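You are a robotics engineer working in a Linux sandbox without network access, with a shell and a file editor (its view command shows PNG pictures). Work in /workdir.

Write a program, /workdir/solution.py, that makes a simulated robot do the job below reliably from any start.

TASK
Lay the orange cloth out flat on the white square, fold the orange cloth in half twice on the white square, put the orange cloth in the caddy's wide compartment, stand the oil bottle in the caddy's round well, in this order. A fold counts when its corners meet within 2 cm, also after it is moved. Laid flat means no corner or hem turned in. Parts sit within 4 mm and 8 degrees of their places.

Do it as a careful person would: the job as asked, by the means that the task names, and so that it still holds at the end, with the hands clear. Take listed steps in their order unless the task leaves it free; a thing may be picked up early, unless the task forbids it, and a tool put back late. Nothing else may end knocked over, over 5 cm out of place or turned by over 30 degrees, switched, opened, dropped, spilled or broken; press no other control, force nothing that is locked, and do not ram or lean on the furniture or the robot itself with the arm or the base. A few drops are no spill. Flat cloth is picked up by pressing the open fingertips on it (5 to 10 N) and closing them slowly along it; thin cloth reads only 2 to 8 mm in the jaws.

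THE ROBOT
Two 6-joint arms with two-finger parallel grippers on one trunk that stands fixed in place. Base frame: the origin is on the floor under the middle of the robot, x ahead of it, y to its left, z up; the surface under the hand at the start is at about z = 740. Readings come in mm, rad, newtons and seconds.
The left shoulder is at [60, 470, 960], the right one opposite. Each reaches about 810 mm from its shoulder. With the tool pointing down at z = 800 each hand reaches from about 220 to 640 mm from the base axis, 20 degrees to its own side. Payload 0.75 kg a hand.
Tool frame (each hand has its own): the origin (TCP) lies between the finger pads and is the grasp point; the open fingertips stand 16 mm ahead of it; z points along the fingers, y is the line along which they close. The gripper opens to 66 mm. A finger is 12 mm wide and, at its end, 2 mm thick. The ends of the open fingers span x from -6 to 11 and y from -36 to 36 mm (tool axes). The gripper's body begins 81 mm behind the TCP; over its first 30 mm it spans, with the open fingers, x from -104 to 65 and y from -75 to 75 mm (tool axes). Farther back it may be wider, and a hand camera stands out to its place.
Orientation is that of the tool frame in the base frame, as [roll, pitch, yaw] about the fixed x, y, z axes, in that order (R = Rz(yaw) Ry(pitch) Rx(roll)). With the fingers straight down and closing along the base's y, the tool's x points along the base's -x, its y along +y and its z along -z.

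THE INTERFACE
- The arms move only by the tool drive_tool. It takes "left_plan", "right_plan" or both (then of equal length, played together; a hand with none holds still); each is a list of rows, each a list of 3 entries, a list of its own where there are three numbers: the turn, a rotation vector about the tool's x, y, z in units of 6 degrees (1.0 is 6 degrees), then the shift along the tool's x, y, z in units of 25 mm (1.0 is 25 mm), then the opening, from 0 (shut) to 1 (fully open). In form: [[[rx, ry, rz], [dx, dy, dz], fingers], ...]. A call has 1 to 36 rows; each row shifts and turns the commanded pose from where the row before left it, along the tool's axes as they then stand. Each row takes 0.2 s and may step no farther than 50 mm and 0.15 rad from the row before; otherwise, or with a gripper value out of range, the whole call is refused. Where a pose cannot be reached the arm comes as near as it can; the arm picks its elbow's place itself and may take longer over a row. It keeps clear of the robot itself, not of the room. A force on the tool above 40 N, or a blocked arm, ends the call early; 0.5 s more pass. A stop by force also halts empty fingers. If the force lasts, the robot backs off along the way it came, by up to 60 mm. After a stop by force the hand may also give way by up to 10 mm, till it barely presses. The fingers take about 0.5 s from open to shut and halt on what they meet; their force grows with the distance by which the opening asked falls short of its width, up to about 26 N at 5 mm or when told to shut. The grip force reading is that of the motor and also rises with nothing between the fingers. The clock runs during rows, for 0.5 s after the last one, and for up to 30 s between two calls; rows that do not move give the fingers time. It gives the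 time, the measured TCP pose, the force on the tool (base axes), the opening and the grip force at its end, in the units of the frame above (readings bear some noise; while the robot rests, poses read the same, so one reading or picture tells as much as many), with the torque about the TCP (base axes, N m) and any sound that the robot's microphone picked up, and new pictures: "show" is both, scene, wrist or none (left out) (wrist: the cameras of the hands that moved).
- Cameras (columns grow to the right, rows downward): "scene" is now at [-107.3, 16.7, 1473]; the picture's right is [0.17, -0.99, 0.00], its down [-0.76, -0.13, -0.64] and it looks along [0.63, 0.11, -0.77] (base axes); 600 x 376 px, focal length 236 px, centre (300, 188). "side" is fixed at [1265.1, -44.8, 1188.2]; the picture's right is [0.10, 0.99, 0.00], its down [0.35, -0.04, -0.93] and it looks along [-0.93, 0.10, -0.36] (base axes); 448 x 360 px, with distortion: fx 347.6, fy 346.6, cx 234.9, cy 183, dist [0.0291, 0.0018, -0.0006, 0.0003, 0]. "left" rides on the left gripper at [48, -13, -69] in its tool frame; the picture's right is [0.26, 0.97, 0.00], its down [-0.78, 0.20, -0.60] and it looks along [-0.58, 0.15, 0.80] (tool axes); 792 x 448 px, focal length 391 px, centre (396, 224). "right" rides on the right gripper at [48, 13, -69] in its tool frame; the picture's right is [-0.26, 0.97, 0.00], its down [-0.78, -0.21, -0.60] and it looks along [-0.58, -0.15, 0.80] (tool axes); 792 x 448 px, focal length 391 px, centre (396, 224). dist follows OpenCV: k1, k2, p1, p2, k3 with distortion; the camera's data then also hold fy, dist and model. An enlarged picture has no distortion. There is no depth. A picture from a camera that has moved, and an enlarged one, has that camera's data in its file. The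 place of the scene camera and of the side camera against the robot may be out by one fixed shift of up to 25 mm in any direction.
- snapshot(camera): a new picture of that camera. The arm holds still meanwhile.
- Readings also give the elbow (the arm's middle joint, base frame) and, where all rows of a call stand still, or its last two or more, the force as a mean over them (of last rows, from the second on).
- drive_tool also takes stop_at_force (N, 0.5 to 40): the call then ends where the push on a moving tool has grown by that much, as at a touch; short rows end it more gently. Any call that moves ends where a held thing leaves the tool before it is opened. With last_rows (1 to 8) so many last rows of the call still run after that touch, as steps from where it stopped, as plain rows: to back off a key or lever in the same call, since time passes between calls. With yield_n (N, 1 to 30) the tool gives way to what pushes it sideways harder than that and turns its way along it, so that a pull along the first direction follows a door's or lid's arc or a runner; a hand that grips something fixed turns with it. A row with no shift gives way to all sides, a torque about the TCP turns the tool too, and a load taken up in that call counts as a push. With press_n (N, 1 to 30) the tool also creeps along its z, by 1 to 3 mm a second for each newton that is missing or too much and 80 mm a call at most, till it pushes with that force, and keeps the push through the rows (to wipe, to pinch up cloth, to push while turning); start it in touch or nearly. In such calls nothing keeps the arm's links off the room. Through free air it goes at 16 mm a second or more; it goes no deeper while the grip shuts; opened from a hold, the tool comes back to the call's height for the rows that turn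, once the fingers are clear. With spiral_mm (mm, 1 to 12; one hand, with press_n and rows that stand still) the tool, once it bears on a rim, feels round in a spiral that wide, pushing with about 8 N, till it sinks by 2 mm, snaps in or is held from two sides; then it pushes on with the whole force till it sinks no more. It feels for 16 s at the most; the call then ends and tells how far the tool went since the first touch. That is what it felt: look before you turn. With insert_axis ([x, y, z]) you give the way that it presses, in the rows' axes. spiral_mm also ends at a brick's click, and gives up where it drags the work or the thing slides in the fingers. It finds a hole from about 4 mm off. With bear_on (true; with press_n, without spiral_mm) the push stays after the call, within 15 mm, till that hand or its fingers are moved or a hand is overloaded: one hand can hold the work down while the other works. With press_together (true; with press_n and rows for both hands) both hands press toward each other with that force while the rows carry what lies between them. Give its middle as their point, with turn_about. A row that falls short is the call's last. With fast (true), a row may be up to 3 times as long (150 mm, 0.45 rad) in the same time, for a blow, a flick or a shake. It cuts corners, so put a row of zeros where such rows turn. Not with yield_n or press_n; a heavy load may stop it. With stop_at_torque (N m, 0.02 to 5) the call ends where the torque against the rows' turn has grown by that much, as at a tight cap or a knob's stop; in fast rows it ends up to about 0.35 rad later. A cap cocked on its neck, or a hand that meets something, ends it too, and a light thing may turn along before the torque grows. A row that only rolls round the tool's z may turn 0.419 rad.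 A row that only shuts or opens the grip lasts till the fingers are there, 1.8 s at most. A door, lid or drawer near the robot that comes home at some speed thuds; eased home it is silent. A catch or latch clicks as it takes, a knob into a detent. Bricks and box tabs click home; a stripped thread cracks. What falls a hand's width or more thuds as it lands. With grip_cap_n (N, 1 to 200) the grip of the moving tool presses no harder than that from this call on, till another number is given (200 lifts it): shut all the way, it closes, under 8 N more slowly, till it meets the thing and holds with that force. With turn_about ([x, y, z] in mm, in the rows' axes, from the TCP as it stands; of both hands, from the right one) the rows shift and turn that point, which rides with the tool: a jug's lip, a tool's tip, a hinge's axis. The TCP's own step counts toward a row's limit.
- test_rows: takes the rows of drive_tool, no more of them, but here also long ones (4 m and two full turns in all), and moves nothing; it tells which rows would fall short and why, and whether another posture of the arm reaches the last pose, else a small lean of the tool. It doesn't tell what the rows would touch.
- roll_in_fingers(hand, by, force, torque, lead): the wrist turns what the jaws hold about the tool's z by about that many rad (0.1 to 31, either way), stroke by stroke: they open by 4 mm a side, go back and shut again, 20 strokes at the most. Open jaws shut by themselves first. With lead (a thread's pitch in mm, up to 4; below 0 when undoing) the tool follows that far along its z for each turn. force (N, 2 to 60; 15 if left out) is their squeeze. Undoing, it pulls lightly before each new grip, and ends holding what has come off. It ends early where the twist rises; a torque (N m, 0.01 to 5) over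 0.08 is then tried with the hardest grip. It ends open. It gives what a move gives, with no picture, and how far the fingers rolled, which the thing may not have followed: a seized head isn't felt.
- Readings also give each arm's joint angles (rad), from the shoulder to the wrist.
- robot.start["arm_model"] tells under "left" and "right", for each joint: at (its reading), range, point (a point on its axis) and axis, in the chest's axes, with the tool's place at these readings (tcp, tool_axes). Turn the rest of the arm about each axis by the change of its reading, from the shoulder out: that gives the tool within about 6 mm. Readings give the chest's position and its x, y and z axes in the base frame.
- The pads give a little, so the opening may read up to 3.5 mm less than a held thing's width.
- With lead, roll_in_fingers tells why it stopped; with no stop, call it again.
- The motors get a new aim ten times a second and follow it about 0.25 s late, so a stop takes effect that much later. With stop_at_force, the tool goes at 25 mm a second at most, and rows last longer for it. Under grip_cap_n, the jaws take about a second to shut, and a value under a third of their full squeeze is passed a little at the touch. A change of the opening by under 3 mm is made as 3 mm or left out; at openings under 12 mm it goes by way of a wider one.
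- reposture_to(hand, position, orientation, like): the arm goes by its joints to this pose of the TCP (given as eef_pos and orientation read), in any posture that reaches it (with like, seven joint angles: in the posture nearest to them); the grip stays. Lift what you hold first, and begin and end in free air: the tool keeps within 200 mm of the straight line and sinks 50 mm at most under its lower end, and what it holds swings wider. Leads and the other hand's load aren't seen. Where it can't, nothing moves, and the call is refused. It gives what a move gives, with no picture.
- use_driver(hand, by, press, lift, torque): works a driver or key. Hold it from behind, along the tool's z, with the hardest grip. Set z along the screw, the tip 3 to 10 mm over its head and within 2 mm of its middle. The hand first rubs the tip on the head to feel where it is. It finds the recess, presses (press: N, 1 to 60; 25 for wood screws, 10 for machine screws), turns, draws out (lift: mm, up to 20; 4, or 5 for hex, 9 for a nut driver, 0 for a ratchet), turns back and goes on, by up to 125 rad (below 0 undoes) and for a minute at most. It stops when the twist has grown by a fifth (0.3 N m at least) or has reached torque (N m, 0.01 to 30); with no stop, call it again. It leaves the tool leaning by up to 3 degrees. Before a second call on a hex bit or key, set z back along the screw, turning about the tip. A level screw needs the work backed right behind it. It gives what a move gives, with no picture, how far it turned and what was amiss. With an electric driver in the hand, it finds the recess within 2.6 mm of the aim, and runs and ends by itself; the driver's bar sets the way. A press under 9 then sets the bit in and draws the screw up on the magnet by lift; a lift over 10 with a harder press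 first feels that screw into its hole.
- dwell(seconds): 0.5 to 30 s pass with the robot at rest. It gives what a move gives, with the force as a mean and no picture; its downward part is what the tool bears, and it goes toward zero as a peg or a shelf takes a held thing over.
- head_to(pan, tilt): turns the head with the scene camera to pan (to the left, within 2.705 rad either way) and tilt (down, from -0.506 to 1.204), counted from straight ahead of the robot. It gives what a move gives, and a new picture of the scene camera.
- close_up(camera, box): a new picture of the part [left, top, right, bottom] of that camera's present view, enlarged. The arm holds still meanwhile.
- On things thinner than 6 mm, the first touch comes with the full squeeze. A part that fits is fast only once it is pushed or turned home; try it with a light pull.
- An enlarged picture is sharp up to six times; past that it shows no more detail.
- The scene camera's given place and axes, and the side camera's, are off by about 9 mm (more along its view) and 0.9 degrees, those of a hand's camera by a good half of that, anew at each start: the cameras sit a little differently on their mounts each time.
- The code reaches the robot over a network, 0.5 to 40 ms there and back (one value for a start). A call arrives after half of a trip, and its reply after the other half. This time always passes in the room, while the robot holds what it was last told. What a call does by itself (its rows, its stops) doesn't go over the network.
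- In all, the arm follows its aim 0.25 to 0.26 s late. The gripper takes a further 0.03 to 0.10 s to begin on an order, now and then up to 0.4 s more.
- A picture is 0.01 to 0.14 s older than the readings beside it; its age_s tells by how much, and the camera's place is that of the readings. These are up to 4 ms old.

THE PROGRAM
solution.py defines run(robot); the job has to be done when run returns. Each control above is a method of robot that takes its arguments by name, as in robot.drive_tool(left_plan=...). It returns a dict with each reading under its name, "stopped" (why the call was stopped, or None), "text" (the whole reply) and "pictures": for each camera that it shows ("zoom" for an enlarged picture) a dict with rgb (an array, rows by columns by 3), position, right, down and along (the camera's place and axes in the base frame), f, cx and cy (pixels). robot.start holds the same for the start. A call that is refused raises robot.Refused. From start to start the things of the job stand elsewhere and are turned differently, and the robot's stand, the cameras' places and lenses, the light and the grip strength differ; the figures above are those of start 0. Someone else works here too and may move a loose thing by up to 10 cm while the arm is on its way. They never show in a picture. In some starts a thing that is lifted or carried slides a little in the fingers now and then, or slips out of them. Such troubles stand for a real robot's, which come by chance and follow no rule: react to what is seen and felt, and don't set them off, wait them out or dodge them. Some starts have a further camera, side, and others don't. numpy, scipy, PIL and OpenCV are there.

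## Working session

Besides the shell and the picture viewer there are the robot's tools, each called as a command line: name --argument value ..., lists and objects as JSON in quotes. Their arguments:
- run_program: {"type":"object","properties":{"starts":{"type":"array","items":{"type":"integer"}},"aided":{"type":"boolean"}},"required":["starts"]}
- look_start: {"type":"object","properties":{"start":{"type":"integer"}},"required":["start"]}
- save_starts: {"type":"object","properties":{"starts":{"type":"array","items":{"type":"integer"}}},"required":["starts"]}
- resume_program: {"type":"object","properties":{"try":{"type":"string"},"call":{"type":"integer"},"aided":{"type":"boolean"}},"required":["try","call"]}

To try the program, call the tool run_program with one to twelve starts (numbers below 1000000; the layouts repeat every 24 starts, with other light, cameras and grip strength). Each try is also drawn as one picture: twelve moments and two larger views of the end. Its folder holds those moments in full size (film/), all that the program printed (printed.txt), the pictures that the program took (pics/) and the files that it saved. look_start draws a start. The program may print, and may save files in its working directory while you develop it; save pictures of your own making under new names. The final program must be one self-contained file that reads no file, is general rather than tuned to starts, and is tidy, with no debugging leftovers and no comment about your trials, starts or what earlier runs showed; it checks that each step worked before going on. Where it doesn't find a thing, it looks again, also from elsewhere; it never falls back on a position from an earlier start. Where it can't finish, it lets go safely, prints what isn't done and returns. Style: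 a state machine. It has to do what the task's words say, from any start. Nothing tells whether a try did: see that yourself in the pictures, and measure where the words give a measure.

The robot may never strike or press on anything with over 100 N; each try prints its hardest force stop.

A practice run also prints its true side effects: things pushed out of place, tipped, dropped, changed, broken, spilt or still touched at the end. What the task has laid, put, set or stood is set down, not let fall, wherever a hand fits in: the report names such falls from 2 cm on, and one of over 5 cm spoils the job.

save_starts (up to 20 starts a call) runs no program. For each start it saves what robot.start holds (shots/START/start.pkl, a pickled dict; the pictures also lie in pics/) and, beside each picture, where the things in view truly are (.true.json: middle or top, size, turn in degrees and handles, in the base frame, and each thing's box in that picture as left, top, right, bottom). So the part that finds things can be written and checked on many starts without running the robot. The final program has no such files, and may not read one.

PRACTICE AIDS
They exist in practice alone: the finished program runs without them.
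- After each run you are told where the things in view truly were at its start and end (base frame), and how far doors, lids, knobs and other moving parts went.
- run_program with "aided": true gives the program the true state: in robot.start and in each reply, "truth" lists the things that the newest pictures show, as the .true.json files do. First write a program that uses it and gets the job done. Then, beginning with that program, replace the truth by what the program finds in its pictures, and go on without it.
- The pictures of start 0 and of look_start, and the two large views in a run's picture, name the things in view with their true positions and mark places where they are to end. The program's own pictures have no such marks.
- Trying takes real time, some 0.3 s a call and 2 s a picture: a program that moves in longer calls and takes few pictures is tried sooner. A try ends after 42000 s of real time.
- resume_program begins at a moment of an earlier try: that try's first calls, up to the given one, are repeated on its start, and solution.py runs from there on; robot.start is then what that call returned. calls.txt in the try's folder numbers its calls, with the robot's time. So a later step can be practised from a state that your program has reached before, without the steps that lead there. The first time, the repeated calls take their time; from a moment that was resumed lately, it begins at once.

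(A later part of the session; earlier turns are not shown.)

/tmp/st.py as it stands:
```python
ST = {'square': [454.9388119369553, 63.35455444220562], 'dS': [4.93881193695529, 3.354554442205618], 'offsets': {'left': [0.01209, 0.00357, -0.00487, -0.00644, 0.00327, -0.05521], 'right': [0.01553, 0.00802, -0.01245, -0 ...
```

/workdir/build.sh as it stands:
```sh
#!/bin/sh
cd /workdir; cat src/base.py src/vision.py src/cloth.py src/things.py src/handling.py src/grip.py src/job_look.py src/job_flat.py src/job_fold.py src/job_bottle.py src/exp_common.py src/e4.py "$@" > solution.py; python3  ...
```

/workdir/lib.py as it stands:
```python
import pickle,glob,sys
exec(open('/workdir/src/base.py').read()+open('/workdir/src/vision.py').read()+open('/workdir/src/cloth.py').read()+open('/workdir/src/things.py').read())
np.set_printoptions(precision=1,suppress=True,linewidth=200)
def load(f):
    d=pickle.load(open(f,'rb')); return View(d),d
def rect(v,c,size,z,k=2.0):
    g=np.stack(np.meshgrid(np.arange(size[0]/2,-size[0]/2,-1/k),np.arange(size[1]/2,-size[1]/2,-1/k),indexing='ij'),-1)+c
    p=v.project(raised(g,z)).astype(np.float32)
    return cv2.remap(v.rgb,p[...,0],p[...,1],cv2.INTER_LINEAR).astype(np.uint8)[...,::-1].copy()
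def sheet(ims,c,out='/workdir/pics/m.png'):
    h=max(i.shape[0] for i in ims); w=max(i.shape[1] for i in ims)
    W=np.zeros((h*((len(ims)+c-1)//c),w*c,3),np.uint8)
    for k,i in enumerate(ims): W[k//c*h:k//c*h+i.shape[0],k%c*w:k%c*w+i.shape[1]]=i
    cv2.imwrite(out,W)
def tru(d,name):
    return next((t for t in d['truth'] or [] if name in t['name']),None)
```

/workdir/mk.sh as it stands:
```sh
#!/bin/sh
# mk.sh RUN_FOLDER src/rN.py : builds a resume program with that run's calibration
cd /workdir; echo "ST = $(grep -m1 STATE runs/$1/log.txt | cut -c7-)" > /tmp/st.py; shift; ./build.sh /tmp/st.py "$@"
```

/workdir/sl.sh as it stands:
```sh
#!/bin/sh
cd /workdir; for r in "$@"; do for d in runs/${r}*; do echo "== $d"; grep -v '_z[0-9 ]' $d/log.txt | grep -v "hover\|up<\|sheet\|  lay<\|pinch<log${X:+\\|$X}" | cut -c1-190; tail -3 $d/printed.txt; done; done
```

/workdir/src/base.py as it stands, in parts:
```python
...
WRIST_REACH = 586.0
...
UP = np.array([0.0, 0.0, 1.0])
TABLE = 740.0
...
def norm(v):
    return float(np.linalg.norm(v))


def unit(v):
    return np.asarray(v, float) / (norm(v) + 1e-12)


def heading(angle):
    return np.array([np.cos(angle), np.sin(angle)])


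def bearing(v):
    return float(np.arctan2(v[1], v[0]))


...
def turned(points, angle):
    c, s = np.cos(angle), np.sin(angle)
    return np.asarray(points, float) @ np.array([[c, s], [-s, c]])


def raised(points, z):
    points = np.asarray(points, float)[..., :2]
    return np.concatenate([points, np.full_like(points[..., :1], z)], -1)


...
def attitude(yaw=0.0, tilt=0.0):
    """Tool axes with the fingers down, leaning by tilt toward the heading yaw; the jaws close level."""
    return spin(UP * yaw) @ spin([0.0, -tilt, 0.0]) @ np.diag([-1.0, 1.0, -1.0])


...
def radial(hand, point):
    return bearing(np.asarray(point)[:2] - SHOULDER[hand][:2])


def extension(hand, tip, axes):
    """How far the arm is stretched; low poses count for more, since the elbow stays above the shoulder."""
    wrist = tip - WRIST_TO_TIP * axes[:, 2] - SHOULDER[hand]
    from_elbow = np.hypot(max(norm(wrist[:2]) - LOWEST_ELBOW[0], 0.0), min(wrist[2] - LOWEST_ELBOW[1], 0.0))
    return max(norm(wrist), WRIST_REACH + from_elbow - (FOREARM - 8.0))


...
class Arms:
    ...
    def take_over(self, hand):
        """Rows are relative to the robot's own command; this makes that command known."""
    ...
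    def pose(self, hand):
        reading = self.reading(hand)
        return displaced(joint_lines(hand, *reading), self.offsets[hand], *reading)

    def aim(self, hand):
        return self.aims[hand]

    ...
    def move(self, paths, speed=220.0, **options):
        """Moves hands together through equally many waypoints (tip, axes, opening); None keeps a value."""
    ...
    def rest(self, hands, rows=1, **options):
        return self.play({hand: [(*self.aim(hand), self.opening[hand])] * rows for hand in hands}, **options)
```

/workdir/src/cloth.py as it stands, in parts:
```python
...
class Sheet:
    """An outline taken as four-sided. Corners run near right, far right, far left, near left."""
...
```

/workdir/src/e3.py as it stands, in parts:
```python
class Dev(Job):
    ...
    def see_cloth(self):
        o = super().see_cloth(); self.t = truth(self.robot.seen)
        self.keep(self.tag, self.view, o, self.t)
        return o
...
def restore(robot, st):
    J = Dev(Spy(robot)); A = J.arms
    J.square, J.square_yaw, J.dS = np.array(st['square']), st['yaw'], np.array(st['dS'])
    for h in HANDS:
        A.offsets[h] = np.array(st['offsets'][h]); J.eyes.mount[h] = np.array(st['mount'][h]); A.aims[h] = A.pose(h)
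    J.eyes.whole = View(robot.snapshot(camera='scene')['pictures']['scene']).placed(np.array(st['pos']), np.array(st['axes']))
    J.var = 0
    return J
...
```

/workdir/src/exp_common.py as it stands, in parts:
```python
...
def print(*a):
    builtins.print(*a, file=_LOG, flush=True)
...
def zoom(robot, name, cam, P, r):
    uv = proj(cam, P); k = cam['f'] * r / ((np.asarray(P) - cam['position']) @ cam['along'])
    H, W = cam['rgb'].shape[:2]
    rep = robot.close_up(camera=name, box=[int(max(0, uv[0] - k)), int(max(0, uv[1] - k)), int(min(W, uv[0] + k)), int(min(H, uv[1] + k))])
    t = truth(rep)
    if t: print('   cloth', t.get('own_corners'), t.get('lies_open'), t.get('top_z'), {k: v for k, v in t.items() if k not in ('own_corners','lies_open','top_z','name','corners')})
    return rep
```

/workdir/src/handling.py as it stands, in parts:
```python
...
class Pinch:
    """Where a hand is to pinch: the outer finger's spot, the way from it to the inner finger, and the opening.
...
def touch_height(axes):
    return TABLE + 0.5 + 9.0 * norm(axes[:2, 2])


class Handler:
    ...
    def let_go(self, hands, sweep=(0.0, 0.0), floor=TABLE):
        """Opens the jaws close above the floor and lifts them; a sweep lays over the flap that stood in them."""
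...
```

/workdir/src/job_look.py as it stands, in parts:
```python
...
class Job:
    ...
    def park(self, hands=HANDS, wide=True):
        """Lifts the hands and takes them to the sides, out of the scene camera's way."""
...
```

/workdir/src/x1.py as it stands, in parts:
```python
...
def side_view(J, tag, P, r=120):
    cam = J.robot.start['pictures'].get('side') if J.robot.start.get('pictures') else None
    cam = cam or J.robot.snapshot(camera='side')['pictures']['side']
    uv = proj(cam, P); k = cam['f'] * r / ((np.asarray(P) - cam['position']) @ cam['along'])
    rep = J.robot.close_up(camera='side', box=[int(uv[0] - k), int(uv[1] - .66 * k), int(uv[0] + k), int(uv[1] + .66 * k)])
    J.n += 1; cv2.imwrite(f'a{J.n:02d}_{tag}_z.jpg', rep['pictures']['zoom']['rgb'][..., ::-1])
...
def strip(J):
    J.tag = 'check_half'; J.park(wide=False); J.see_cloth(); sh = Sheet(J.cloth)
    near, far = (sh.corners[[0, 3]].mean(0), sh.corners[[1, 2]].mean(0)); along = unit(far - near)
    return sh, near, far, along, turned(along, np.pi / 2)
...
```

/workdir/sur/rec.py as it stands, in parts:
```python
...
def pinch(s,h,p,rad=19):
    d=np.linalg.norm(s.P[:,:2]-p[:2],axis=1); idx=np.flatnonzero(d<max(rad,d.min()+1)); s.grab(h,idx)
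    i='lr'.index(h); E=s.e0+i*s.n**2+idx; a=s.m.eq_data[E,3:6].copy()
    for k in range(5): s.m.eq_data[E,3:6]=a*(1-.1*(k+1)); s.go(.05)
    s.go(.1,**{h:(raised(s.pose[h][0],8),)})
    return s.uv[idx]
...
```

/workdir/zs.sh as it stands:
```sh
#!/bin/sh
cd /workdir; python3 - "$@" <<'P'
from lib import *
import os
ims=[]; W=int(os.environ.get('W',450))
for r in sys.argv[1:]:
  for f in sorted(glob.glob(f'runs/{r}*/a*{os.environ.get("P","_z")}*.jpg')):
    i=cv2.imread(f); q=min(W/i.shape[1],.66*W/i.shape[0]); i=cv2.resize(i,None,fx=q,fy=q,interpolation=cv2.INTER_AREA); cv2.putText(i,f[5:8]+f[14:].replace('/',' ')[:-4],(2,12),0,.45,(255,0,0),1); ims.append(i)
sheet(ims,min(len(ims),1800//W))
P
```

View /workdir/pics/m.png

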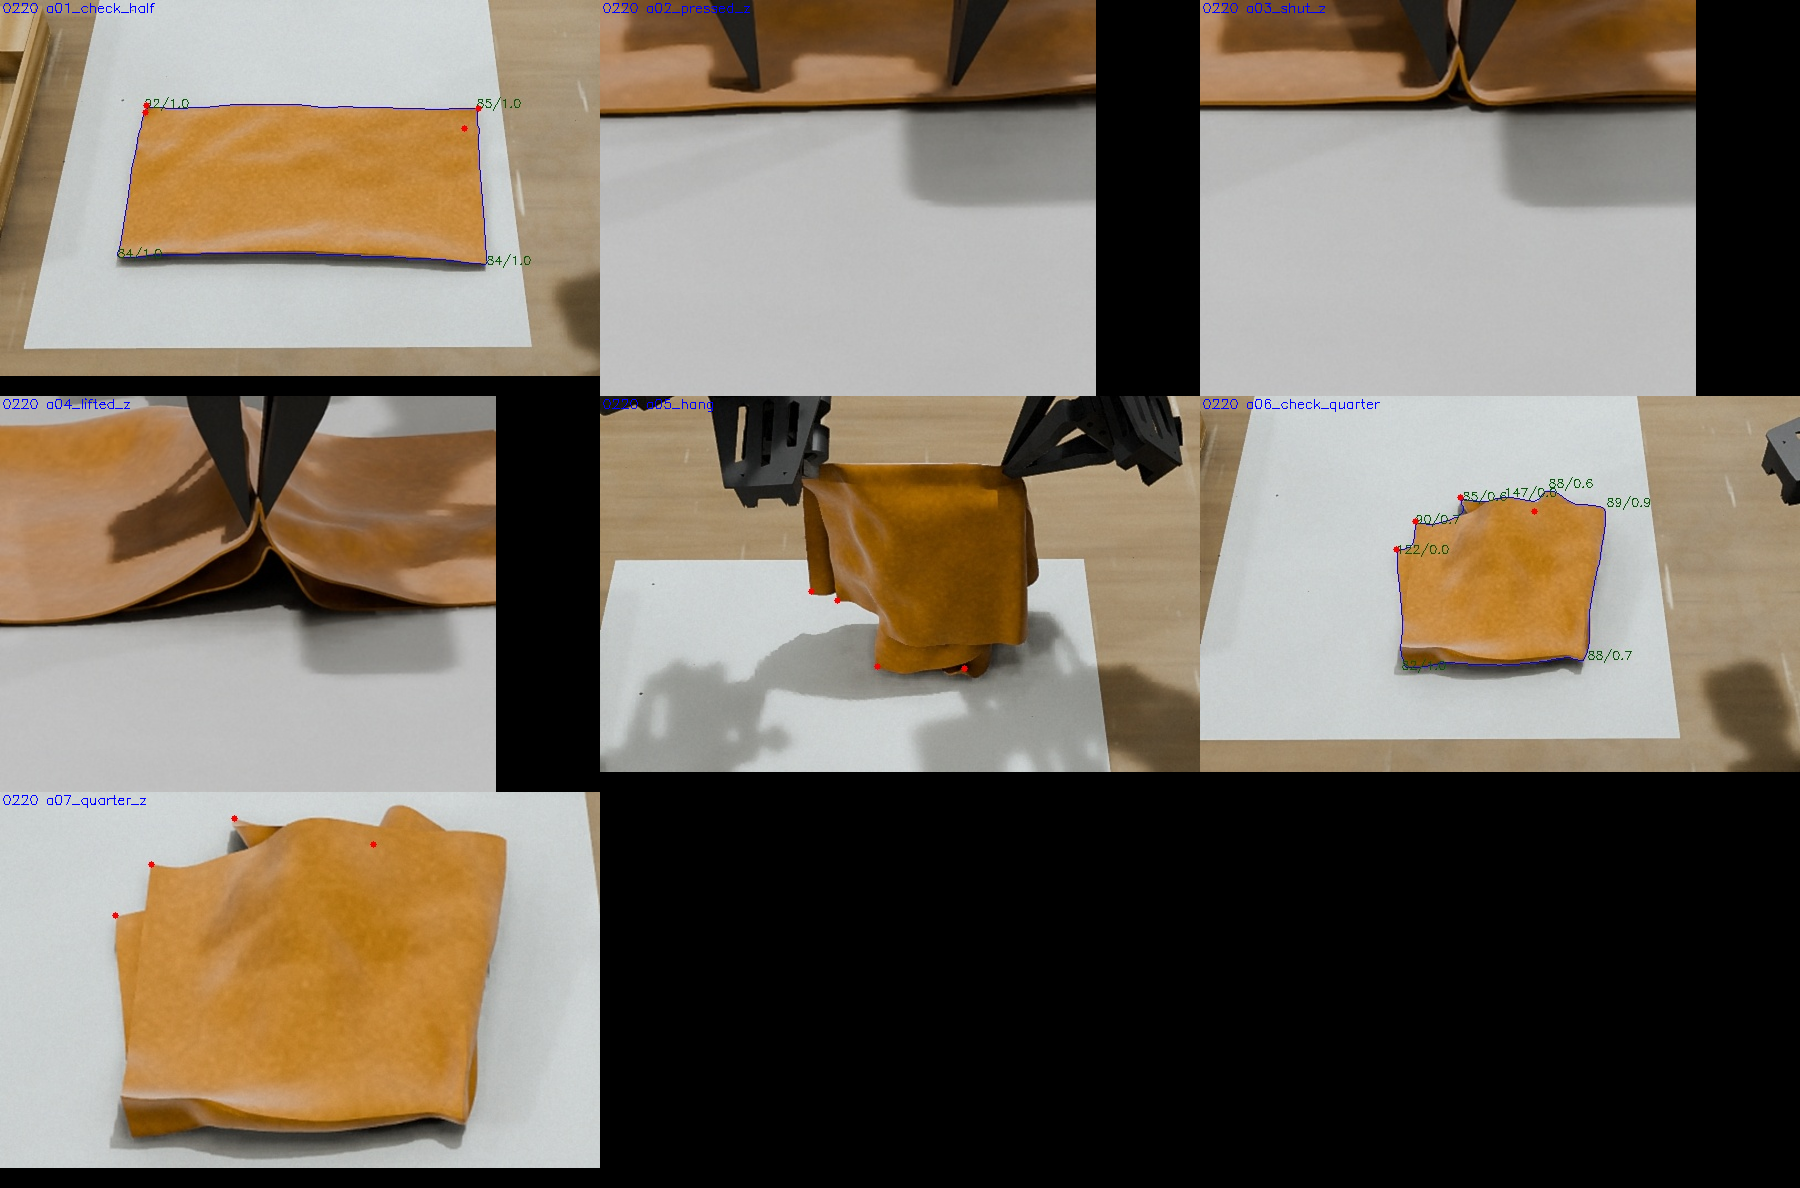

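```bash
cd /workdir; cat > src/r18.py <<'E'
def run(robot):
    J = restore(robot, ST); A, H = J.arms, J.handler
    sh, near, far, along, across = strip(J); print('sheet', sh.corners, J.dS)
    P = np.array([545., 90.]); tilt = next(t for t in np.arange(0.0, 0.6, 0.01) if extension('left', raised(P + [6, 0], TABLE), attitude(0, t)) < WRIST_REACH - 1)
    ax = attitude(0, tilt); s = raised(P, touch_height(ax)); print('tilt', tilt)
    A.move({'left': [(s + 60 * UP, ax, 44.), (s + 30 * UP,), (s + 12 * UP,)]})
    push = raised(-0.5 * heading(radial('left', P)), -1.0)
    for d in (0, 4, 8, 14):
        A.move({'left': [(s + d * push,)]}, speed=60); print(d, A.last['left_contact_force'], A.last['left_joint angles'], A.last['left_wrist_torque'], A.last['left_eef_pos'])
    A.move({'left': [(s + 12 * UP,), (s + 2 * UP,)]}, speed=60)
    A.rest(['left'], 8, press_n=8); print(A.last['text'])
    A.take_over('left')
    A.move({'left': [(s + [0, 130, 90],)]})
    near = near + 7 * along
    p = Pinch('right', near - 22 * across, across, 44., True, stance=(bearing(along) + .2, .7))
    H.pinch([p]); side_view(J, 'shut', raised(far, 750), 80)
    t = A.aim('right')[0]
    for h in (25, 45, 70):
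        A.move({'right': [(raised(t, TABLE + h),)]}, speed=80); side_view(J, 'h%d' % h, raised(far, 750), 120)
    J.zoom('top_z', sh.middle, (250, 350))
    A.move({'right': [(raised(t, TABLE + 25),)]}, speed=80); side_view(J, 'down', raised(far, 750), 120)
E
./mk.sh 018_start0 src/x1.py src/r18.py
```

```text
(no output)
```

resume_program --try "021_start0" --call 83 --aided true

```text
start 0: the program ran to its end; ended at 153 s after 36 calls; force stops 0; side effects: ck cloth is still touched; picture: runs/023_start0/film.png
truly, at the start (base frame, mm): orange cloth middle [434.0, -340.0, 761.0], its own corners [[487.0, -353.0, 741.0], [456.0, -250.0, 741.0], [454.0, -362.0, 773.0], [384.0, -446.0, 742.0]], 22% lying open; white square top [450.0, 60.0, 740.0], turned -90.0 degrees; caddy's wide compartment top [425.0, 390.0, 746.0], turned -90.0 degrees; brown oil bottle middle [402.0, 564.0, 797.0], turned -81.0 degrees; wooden care caddy middle [450.0, 390.0, 760.0], turned -90.0 degrees
truly, at the end (base frame, mm): orange cloth middle [390.0, 40.0, 747.0], its own corners [[439.0, -97.0, 748.0], [454.0, 171.0, 750.0], [456.0, 173.0, 741.0], [428.0, -82.0, 741.0]], 40% lying open; white square top [450.0, 60.0, 740.0], turned -90.0 degrees; caddy's wide compartment top [425.0, 390.0, 746.0], turned -90.0 degrees; brown oil bottle middle [402.0, 564.0, 797.0], turned -81.0 degrees; wooden care caddy middle [450.0, 390.0, 760.0], turned -90.0 degrees; cutlery insert leaflet middle [681.0, 120.0, 558.0], turned -90.0 degrees
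```

```bash
cd /workdir; cut -c1-260 runs/023*/log.txt; W=600 P="" ./zs.sh 023
```

```text
LOOK 1 check_half area 0.50 [[485, -108, 746], [484, 185, 750], [483, 187, 741], [467, -95, 741]] (0.51, 753.0) real 5
   sheet sides [151.5 296.7 153.3 292.8] fill 1.000 gaps [0.  0.  7.7 0. ] wav [1.5 4.4 0.9 2.1] yaw -0.01 mid [-34.7 -17.7]
   SPREAD check_half [9, 22, 280, 282, 293, 295]
sheet [[ 341.8 -100.6]
 [ 493.3 -102.8]
 [ 499.6  193.8]
 [ 346.4  192.1]] [4.9 3.4]
tilt 0.22
  <module><_run_code       t=131.2 | l [543.1  92.4 753.5] lag[-1.9  2.4 -1. ] Fz3 w42.9
  <module><_run_code       t=131.9 | l [542.3  92.1 742. ] lag[-2.7  2.1 -0.5] Fz5 w42.6
0 [-10.5, 10.2, 5.2] [0.728, 1.084, 0.0, 0.806, -0.171, 1.098, 0.724] [0.11, 0.26, 0.01] [535.0, 87.0, 758.5]
  <module><_run_code       t=132.7 | l [543.2  90.7 741.8] lag[-0.2 -0.5  3.3] Fz2 w42.4
4 [13.0, -11.8, 2.0] [0.728, 1.082, 0.0, 0.812, -0.171, 1.084, 0.724] [0.1, 0.26, 0.01] [535.8, 85.7, 758.3]
  <module><_run_code       t=133.4 | l [543.2  90.5 741.9] lag[ 1.4 -2.   7.4] Fz-0 w43.1
8 [13.9, -12.1, -0.3] [0.728, 1.075, 0.0, 0.827, -0.171, 1.068, 0.726] [0.35, 0.28, 0.09] [535.7, 85.6, 758.4]
  <module><_run_code       t=134.1 | l [543.2  90.5 742.1] lag[ 3.7 -3.9 13.7] Fz3 w43.1
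14 [12.9, -11.5, 3.1] [0.728, 1.061, 0.0, 0.855, -0.171, 1.04, 0.728] [0.34, 0.34, 0.08] [535.5, 85.7, 758.6]
  <module><_run_code       t=135.4 | l [544.8  89.  746.4] lag[-0.2 -1.   1.9] Fz3 w42.9
  <module><_run_code       t=137.6 | l [546.1  87.  741.8] lag[ 1.1 -3.  -2.7] Fz11 w43.9
time_s: 137.6
left_eef_pos: [538.7, 82.0, 758.3]
left_orientation: [3.128, 0.224, 3.07]
left_contact_force: [-10.5, 8.4, 11.0]
left_mean force: [-15.69, 13.01, 9.27]
left_wrist_torque: [0.12, 0.07, 0.04]
left_grip_width: 43.9
left_grip_force: 1.9
left_joint angles: [0.73, 1.11, 0.0, 0.756, -0.164, 1.112, 0.719]
left_elbow: [280.0, 273.1, 1039.9]
right_eef_pos: [320.9, -239.4, 914.1]
right_orientation: [-3.133, -0.051, -2.888]
right_contact_force: [-1.3, -1.3, 1.4]
right_mean force: [-1.23, -1.19, 1.73]
right_wrist_torque: [0.03, -0.01, 0.0]
right_grip_width: 36.9
right_grip_force: 0.0
right_joint angles: [0.716, 0.108, 0.0, 1.941, 0.016, 1.141, 0.454]
right_elbow: [129.1, -409.8, 1251.9]
left joints allow a turn about the tool's z of: [3.665, -2.269]
chest position: [-0.6, 0.1, 960.1]
chest axes: [[1.0, 0.0, 0.0003], [0.0, 1.0, -0.0001], [-0.0003, 0.0001, 1.0]]
head pan, tilt: [0.002, 0.85]
  <module><_run_code       t=139.6 | l [545.9 221.7 831.7] lag[ 0.9  1.7 -0.7] Fz-3 w42.9
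  PINCH [('r', [351.0, 46.0], 'yaw 0.20 tilt 0.70 askew 0.20 op 44', 165)]
  pinch<logged_pinch       t=141.9 | r [355.7  47.6 759.4] lag[-2.1  0.5  1.1] Fz4 w42.8
  hover<shut_on            t=142.8 | r [356.4  48.  754.5] lag[-1.5  1.   1.2] Fz5 w42.8
  hover<shut_on            t=143.6 | r [357.3  48.7 754.2] lag[-1.7  2.3  0.9] Fz1 w42.8
  hover<shut_on            t=144.3 | r [357.3  46.4 752.2] lag[-2.1  1.3 -1.1] Fz-4 w42.8
  press_on<shut_on         t=145.2 | r [357.3  46.5 748.8] lag[-0.6  4.2  7. ] Fz8 w42.6
  press_on<shut_on         t=145.9 | r [357.   46.7 749. ] lag[-1.7  2.9  4.7] Fz6 w42.8
  shut_on<pinch            t=149.1 | r [359.4  47.8 748.8] lag[0.7 4.  5.6] Fz6 w3.0
  <module><_run_code       t=150.0 | r [356.9  43.9 761.9] lag[-1.9  0.  -3.1] Fz-8 w3.0
  <module><_run_code       t=150.9 | r [357.   42.9 781.4] lag[-1.7 -1.  -3.6] Fz-8 w3.0
  <module><_run_code       t=151.9 | r [357.2  43.2 808. ] lag[-1.5 -0.6 -2. ] Fz-6 w3.0
LOOK 6 top_z None [[485, -108, 746], [484, 185, 750], [483, 187, 741], [467, -95, 741]] (0.51, 753.0) real 104
  <module><_run_code       t=153.1 | r [358.3  44.5 766.4] lag[-0.4  0.7  1.4] Fz5 w3.0
```

View /workdir/pics/m.png

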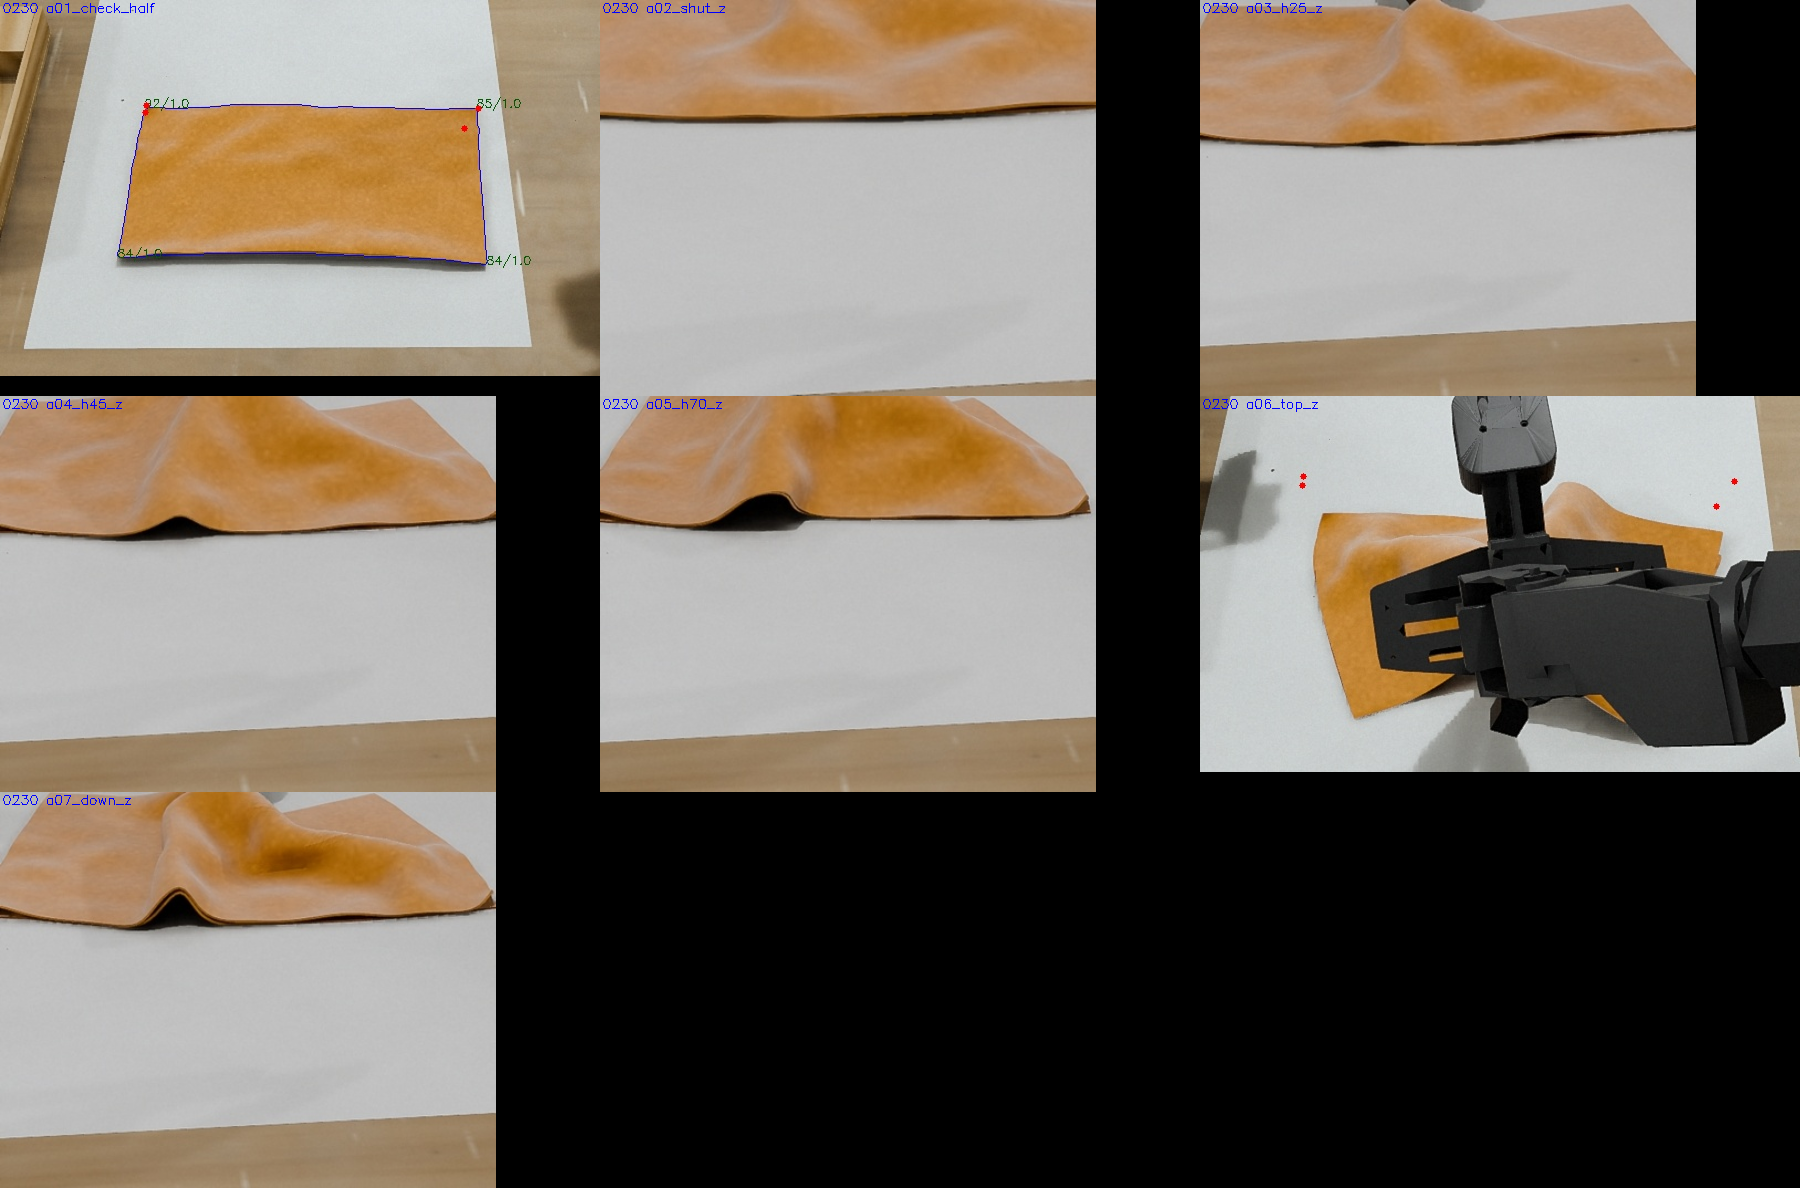

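```bash
cd /workdir
cat >> src/x1.py <<'E'
def fan(J, heights=(75., 40., 35.), views=True, opening=32., speed=110):
    A, H = J.arms, J.handler
    sh = strip(J)[0]; C = sh.corners; o = C[3]; v = unit(C[0] - o); u = turned(v, np.pi / 2); half = norm(C[0] - o) / 2
    b = unit(u + v); p = Pinch('left', o - 2 * b, b, opening); H.pinch([p])
    t = A.pose('left')[0][:2]; M = o + half * v
    def at(phi, h, share=1.):
        n = np.sin(phi) * u + np.cos(phi) * v; q = t + 2 * share * n * ((M - t) @ n)
        return raised(q, TABLE + h), attitude(p.yaw - 2 * (np.pi / 4 - phi))
    q = np.pi / 4
    A.move({'left': [at(q, 35., .15), at(q, heights[0], .5), at(q, heights[1])]}, speed=speed)
    if views: side_view(J, 'diag', raised(sh.middle, 760), 190)
    for a, b2 in ((1., .66), (.66, .33), (.33, 0.)):
        A.move({'left': [at(q * s, np.interp(s, [0, .15, .7, 1], [14., heights[2], heights[2], heights[1]])) for s in np.linspace(a, b2, 4)[1:]]}, speed=speed)
        if views: side_view(J, 'fan%.1f' % b2, raised(sh.middle, 760), 190)
    H.let_go(['left'])
    J.tag = 'check_quarter'; J.park(wide=False); J.see_cloth(); J.zoom('quarter_z', Sheet(J.cloth).middle, (200, 230))
E
cat > src/r19.py <<'E'
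def run(robot):
    J = restore(robot, ST); fan(J)
E
./mk.sh 018_start0 src/x1.py src/r19.py
```

```text
(no output)
```

resume_program --try "021_start0" --call 83 --aided true

```text
start 0: the program ran to its end; ended at 146 s after 25 calls; force stops 0; side effects: none; picture: runs/024_start0/film.png
truly, at the start (base frame, mm): orange cloth middle [434.0, -340.0, 761.0], its own corners [[487.0, -353.0, 741.0], [456.0, -250.0, 741.0], [454.0, -362.0, 773.0], [384.0, -446.0, 742.0]], 22% lying open; white square top [450.0, 60.0, 740.0], turned -90.0 degrees; caddy's wide compartment top [425.0, 390.0, 746.0], turned -90.0 degrees; brown oil bottle middle [402.0, 564.0, 797.0], turned -81.0 degrees; wooden care caddy middle [450.0, 390.0, 760.0], turned -90.0 degrees
truly, at the end (base frame, mm): orange cloth middle [413.0, -32.0, 745.0], its own corners [[482.0, -106.0, 743.0], [476.0, -110.0, 742.0], [510.0, -72.0, 745.0], [464.0, -93.0, 741.0]], 28% lying open; white square top [450.0, 60.0, 740.0], turned -90.0 degrees; caddy's wide compartment top [425.0, 390.0, 746.0], turned -90.0 degrees; brown oil bottle middle [402.0, 564.0, 797.0], turned -81.0 degrees; wooden care caddy middle [450.0, 390.0, 760.0], turned -90.0 degrees
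```

```bash
cd /workdir; ./sl.sh 024; W=600 P="" ./zs.sh 024
```

```text
== runs/024_start0
LOOK 1 check_half area 0.50 [[485, -108, 746], [484, 185, 750], [483, 187, 741], [467, -95, 741]] (0.51, 753.0) real 7
   SPREAD check_half [9, 22, 280, 282, 293, 295]
  PINCH [('l', [356.0, 182.0], 'yaw 0.77 tilt 0.00 askew 0.00 op 32', 141)]
  press_on<shut_on         t=132.1 | l [356.9 183.3 742. ] lag[ 1.3 -2.7  6. ] Fz16 w31.0
  shut_on<pinch            t=134.0 | l [368.8 171.2 742.1] lag[ 2.  -3.3  7.1] Fz14 w3.2
  fan<<module>             t=136.6 | l [470.8  66.4 779.6] lag[ 0.6 -0.2 -0.4] Fz2 w1.7
  fan<<module>             t=138.3 | l [461.5   0.5 772.3] lag[-1.8  1.1 -2.7] Fz3 w1.5
  fan<<module>             t=140.1 | l [423.7 -54.  774.6] lag[-1.  -0.5 -0.4] Fz2 w1.5
  fan<<module>             t=141.8 | l [364.2 -81.1 755.3] lag[-0.7 -0.7  1.3] Fz3 w1.3
LOOK 6 check_quarter area 0.29 [[482, -106, 743], [476, -110, 742], [510, -72, 745], [464, -93, 741]] (0.28, 766.0) real 168
   SPREAD check_quarter [7, 20, 22, 44, 50, 51]
```

View /workdir/pics/m.png

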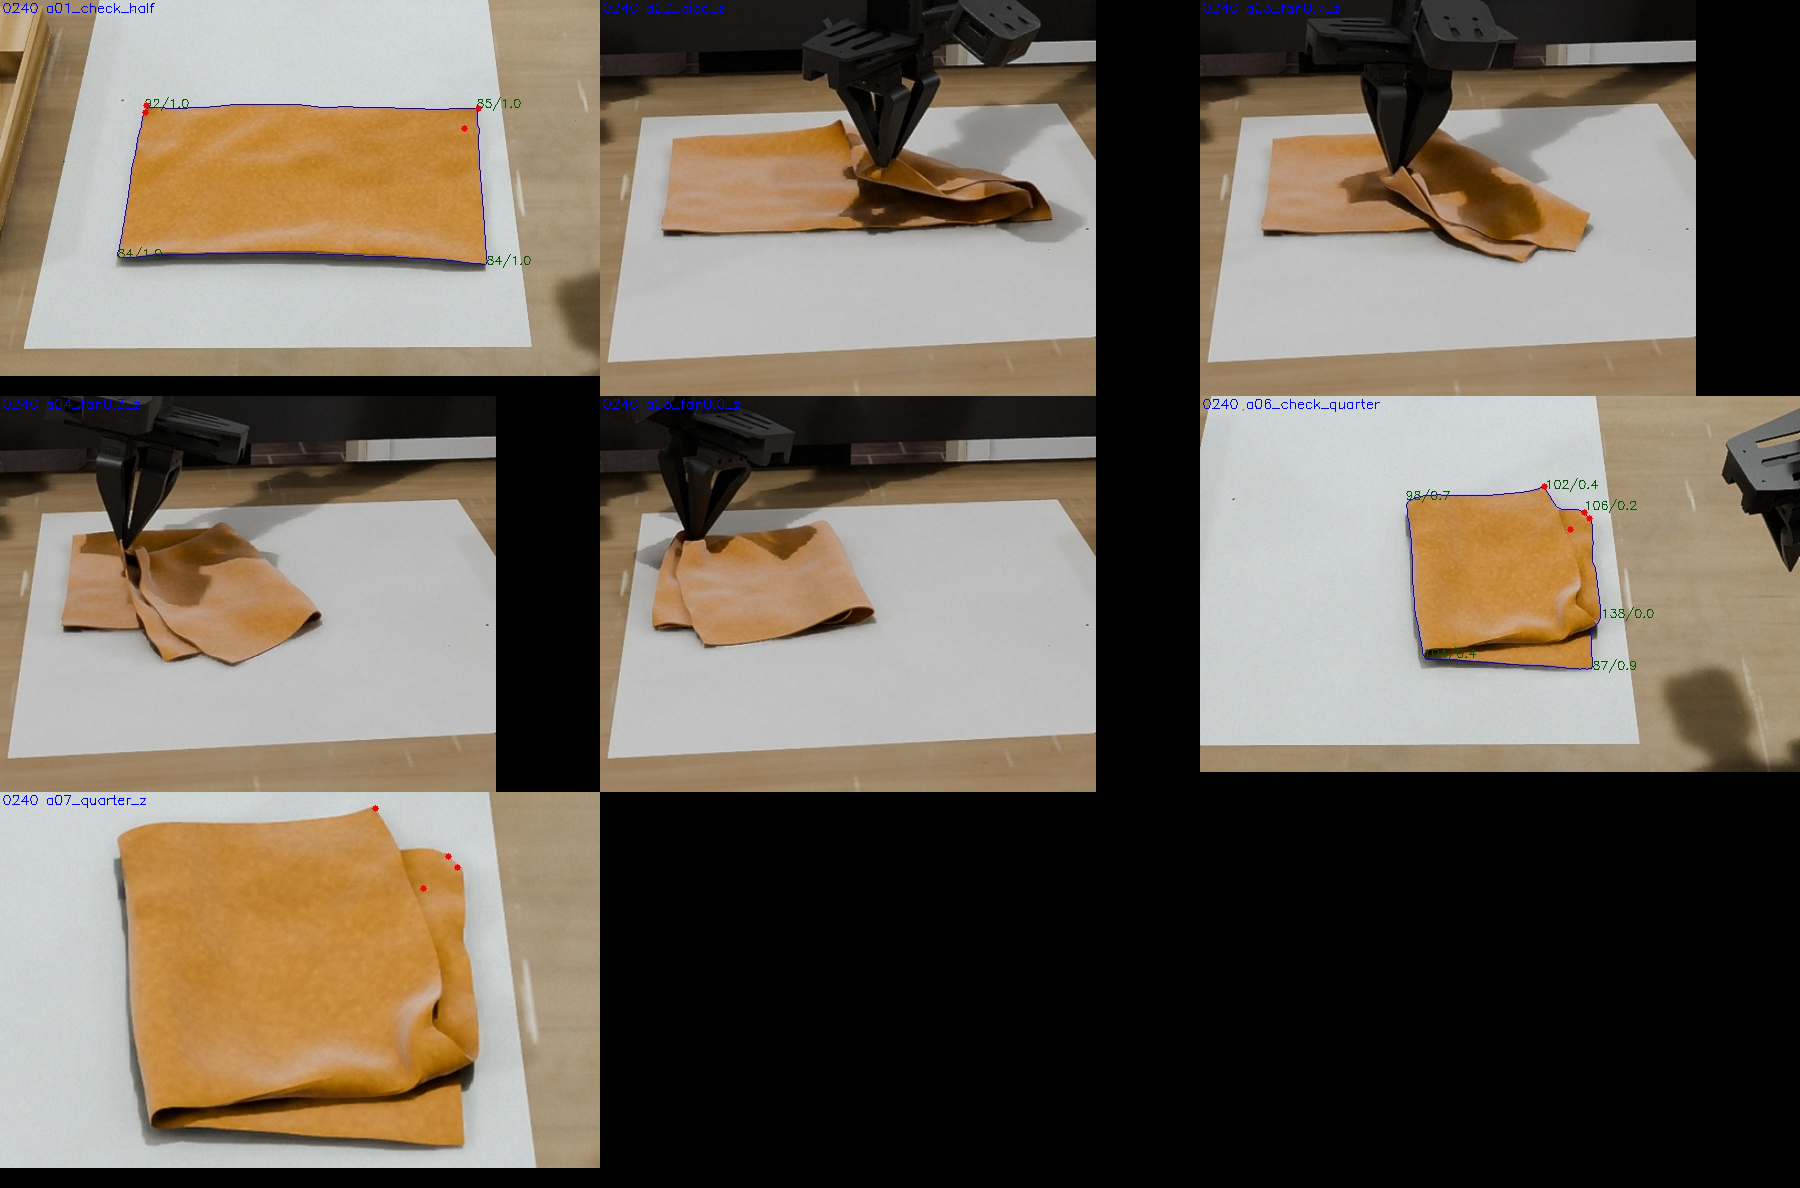

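```bash
cd /workdir
grep -n "" runs/021_start0/calls.txt | sed -n '60,90p' | cut -c1-150; cat runs/021_start0/log.txt | cut -c1-220 | head -30
```

```text
60:60 89.3 s close_up
61:61 93.0 s drive_tool
62:62 96.2 s drive_tool
63:63 100.2 s drive_tool
64:64 100.2 s close_up
65:65 100.3 s close_up
66:66 101.0 s reposture_to
67:67 101.8 s reposture_to
68:68 101.8 s snapshot
69:69 101.8 s close_up
70:70 101.9 s close_up
71:71 104.9 s drive_tool
72:72 105.9 s drive_tool
73:73 106.6 s drive_tool
74:74 108.1 s drive_tool
75:75 114.9 s drive_tool
76:76 115.8 s drive_tool
77:77 118.1 s drive_tool
78:78 118.2 s close_up
79:79 120.5 s drive_tool
80:80 123.7 s drive_tool
81:81 126.9 s drive_tool
82:82 127.0 s close_up
83:83 127.0 s close_up
84:84 130.7 s drive_tool
85:85 131.6 s drive_tool
86:86 132.3 s drive_tool
87:87 134.2 s drive_tool
88:88 135.0 s drive_tool
89:89 135.0 s snapshot
90:90 135.0 s close_up
LOOK 1  area 1.01 [[591, -104, 746], [595, 189, 749], [288, 191, 745], [290, -82, 749]] (0.98, 750.0) real 4
   sheet sides [310.7 297.8 314.2 284.6] fill 0.998 gaps [8.1 0.4 5.6 3. ] wav [0.9 4.2 0.9 5.5] yaw -0.02 mid [ -9.  -12.2]
## fold_once 101.8 call 4
  PINCH [('l', [450.0, 186.0], 'yaw -1.56 tilt 0.00 askew 0.00 op 38', 140), ('r', [443.0, -83.0], 'yaw 1.54 tilt 0.00 askew 0.00 op 38', 130)]
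  pinch<logged_pinch       t=104.9 | l [450.7 183.8 753.7] lag[1.  0.6 1.2] Fz3 w38.8 | r [444.  -81.2 755.3] lag[ 1.2 -0.3  2.8] Fz4 w38.6
  hover<shut_on            t=105.9 | l [450.7 184.2 747.5] lag[1. 1. 0.] Fz3 w38.8 | r [443.9 -81.4 749.4] lag[ 1.1 -0.5  1.9] Fz4 w38.6
  hover<shut_on            t=106.6 | l [450.2 183.9 747.1] lag[ 1.3  1.5 -0.4] Fz2 w38.8 | r [441.9 -80.8 749.5] lag[ 0.  -0.3  2. ] Fz2 w38.6
  press_on<shut_on         t=108.1 | l [450.  183.4 741.6] lag[ 3.6 -0.9  5.6] Fz13 w36.9 | r [442.5 -81.6 741.4] lag[2.8 1.2 5.4] Fz8 w39.0
  shut_on<pinch            t=114.9 | l [448.1 181.5 741.4] lag[ 1.7 -2.8  6.5] Fz14 w3.6 | r [441.1 -79.8 741.6] lag[1.4 3.  6.7] Fz10 w3.0
  lay<fold_once            t=115.8 | l [447.2 180.7 782.6] lag[-0.8  1.2 -2.4] Fz-6 w2.9 | r [443.1 -79.5 783.2] lag[ 1.9 -1.7 -1.8] Fz-6 w2.9
  lay<fold_once            t=118.1 | l [574.1 177.4 913.1] lag[-0.9  0.7  6.1] Fz0 w2.9 | r [574.7 -87.6 910.8] lag[-0.3 -0.9  3.8] Fz2 w2.9
LOOK 2 hang None [[572, -105, 767], [588, 182, 778], [542, 179, 774], [557, -97, 782]] (0.09, 926.0) real 80
   hand->corners {'left': [315, 137, 142, 301], 'right': [144, 304, 304, 130]}
  put_down<lay             t=120.5 | l [347.2 176.7 746.5] lag[ 2.2  0.  -1.6] Fz-5 w2.9 | r [345.4 -86.1 746.3] lag[ 0.4  0.6 -1.7] Fz-5 w2.9
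LOOK 3 check_half area 0.50 [[485, -108, 746], [484, 185, 750], [483, 187, 741], [467, -95, 741]] (0.51, 753.0) real 119
   sheet sides [151.3 296.6 153.3 292.9] fill 1.001 gaps [0.  0.  7.4 0. ] wav [1.4 4.4 0.9 2. ] yaw -0.01 mid [-34.8 -17.7]
   SPREAD check_half [9, 22, 280, 282, 293, 295]
CALL 17 126.9
[[-0.   1.  -0.1]
 [ 1.  -0.  -0.2]
 [-0.2 -0.1 -1. ]]
  PINCH [('l', [485.0, 45.0], 'yaw -1.57 tilt 0.18 askew 0.00 op 32', 139), ('r', [351.0, 46.0], 'yaw 0.20 tilt 0.70 askew 0.20 op 44', 166)]
  pinch<logged_pinch       t=130.7 | l [481.7  40.2 752.7] lag[-3.8  0.7 -1.8] Fz3 w31.0 | r [356.   47.9 759.5] lag[-1.7  0.7  1.2] Fz5 w42.8
  press_on<shut_on         t=131.6 | l [483.1  38.1 743.2] lag[-0.1 -3.6  5.3] Fz-2 w30.8 | r [355.9  47.6 748.5] lag[-0.3  3.2  6.7] Fz9 w42.8
  press_on<shut_on         t=132.3 | l [483.1  38.1 743.3] lag[-0.5 -3.2  4.6] Fz-2 w30.8 | r [355.8  47.8 748.6] lag[-1.2  2.1  4.6] Fz7 w42.9
  shut_on<pinch            t=134.2 | l [470.8  40.3 744.2] lag[ 3.1 -1.2  5.3] Fz-0 w3.0 | r [357.1  49.1 748.8] lag[0.1 3.3 5.9] Fz7 w3.2
  finish_fold2<<module>    t=135.0 | l [467.6  41.8 778.6] lag[-0.1  0.4 -1.4] Fz-6 w2.7 | r [357.   48.3 780.3] lag[-0.   2.6  0.3] Fz-6 w3.2
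  lay<finish_fold2         t=135.7 | l [468.2  41.8 784.2] lag[ 0.6 -0.  -0.8] Fz-6 w2.7 | r [356.4  48.  782.8] lag[-0.5 -0.3 -2.2] Fz-7 w3.2
  lay<finish_fold2         t=139.9 | l [558.7  76.2 902.4] lag[-1.3 -0.2 -2.6] Fz2 w2.7 | r [559.4 -38.1 908.3] lag[-0.6 -1.7  3.3] Fz-0 w3.0
LOOK 5 hang None [[562, 99, 786], [511, 83, 788], [486, -19, 741], [551, 1, 741]] (0.16, 914.0) real 187
```

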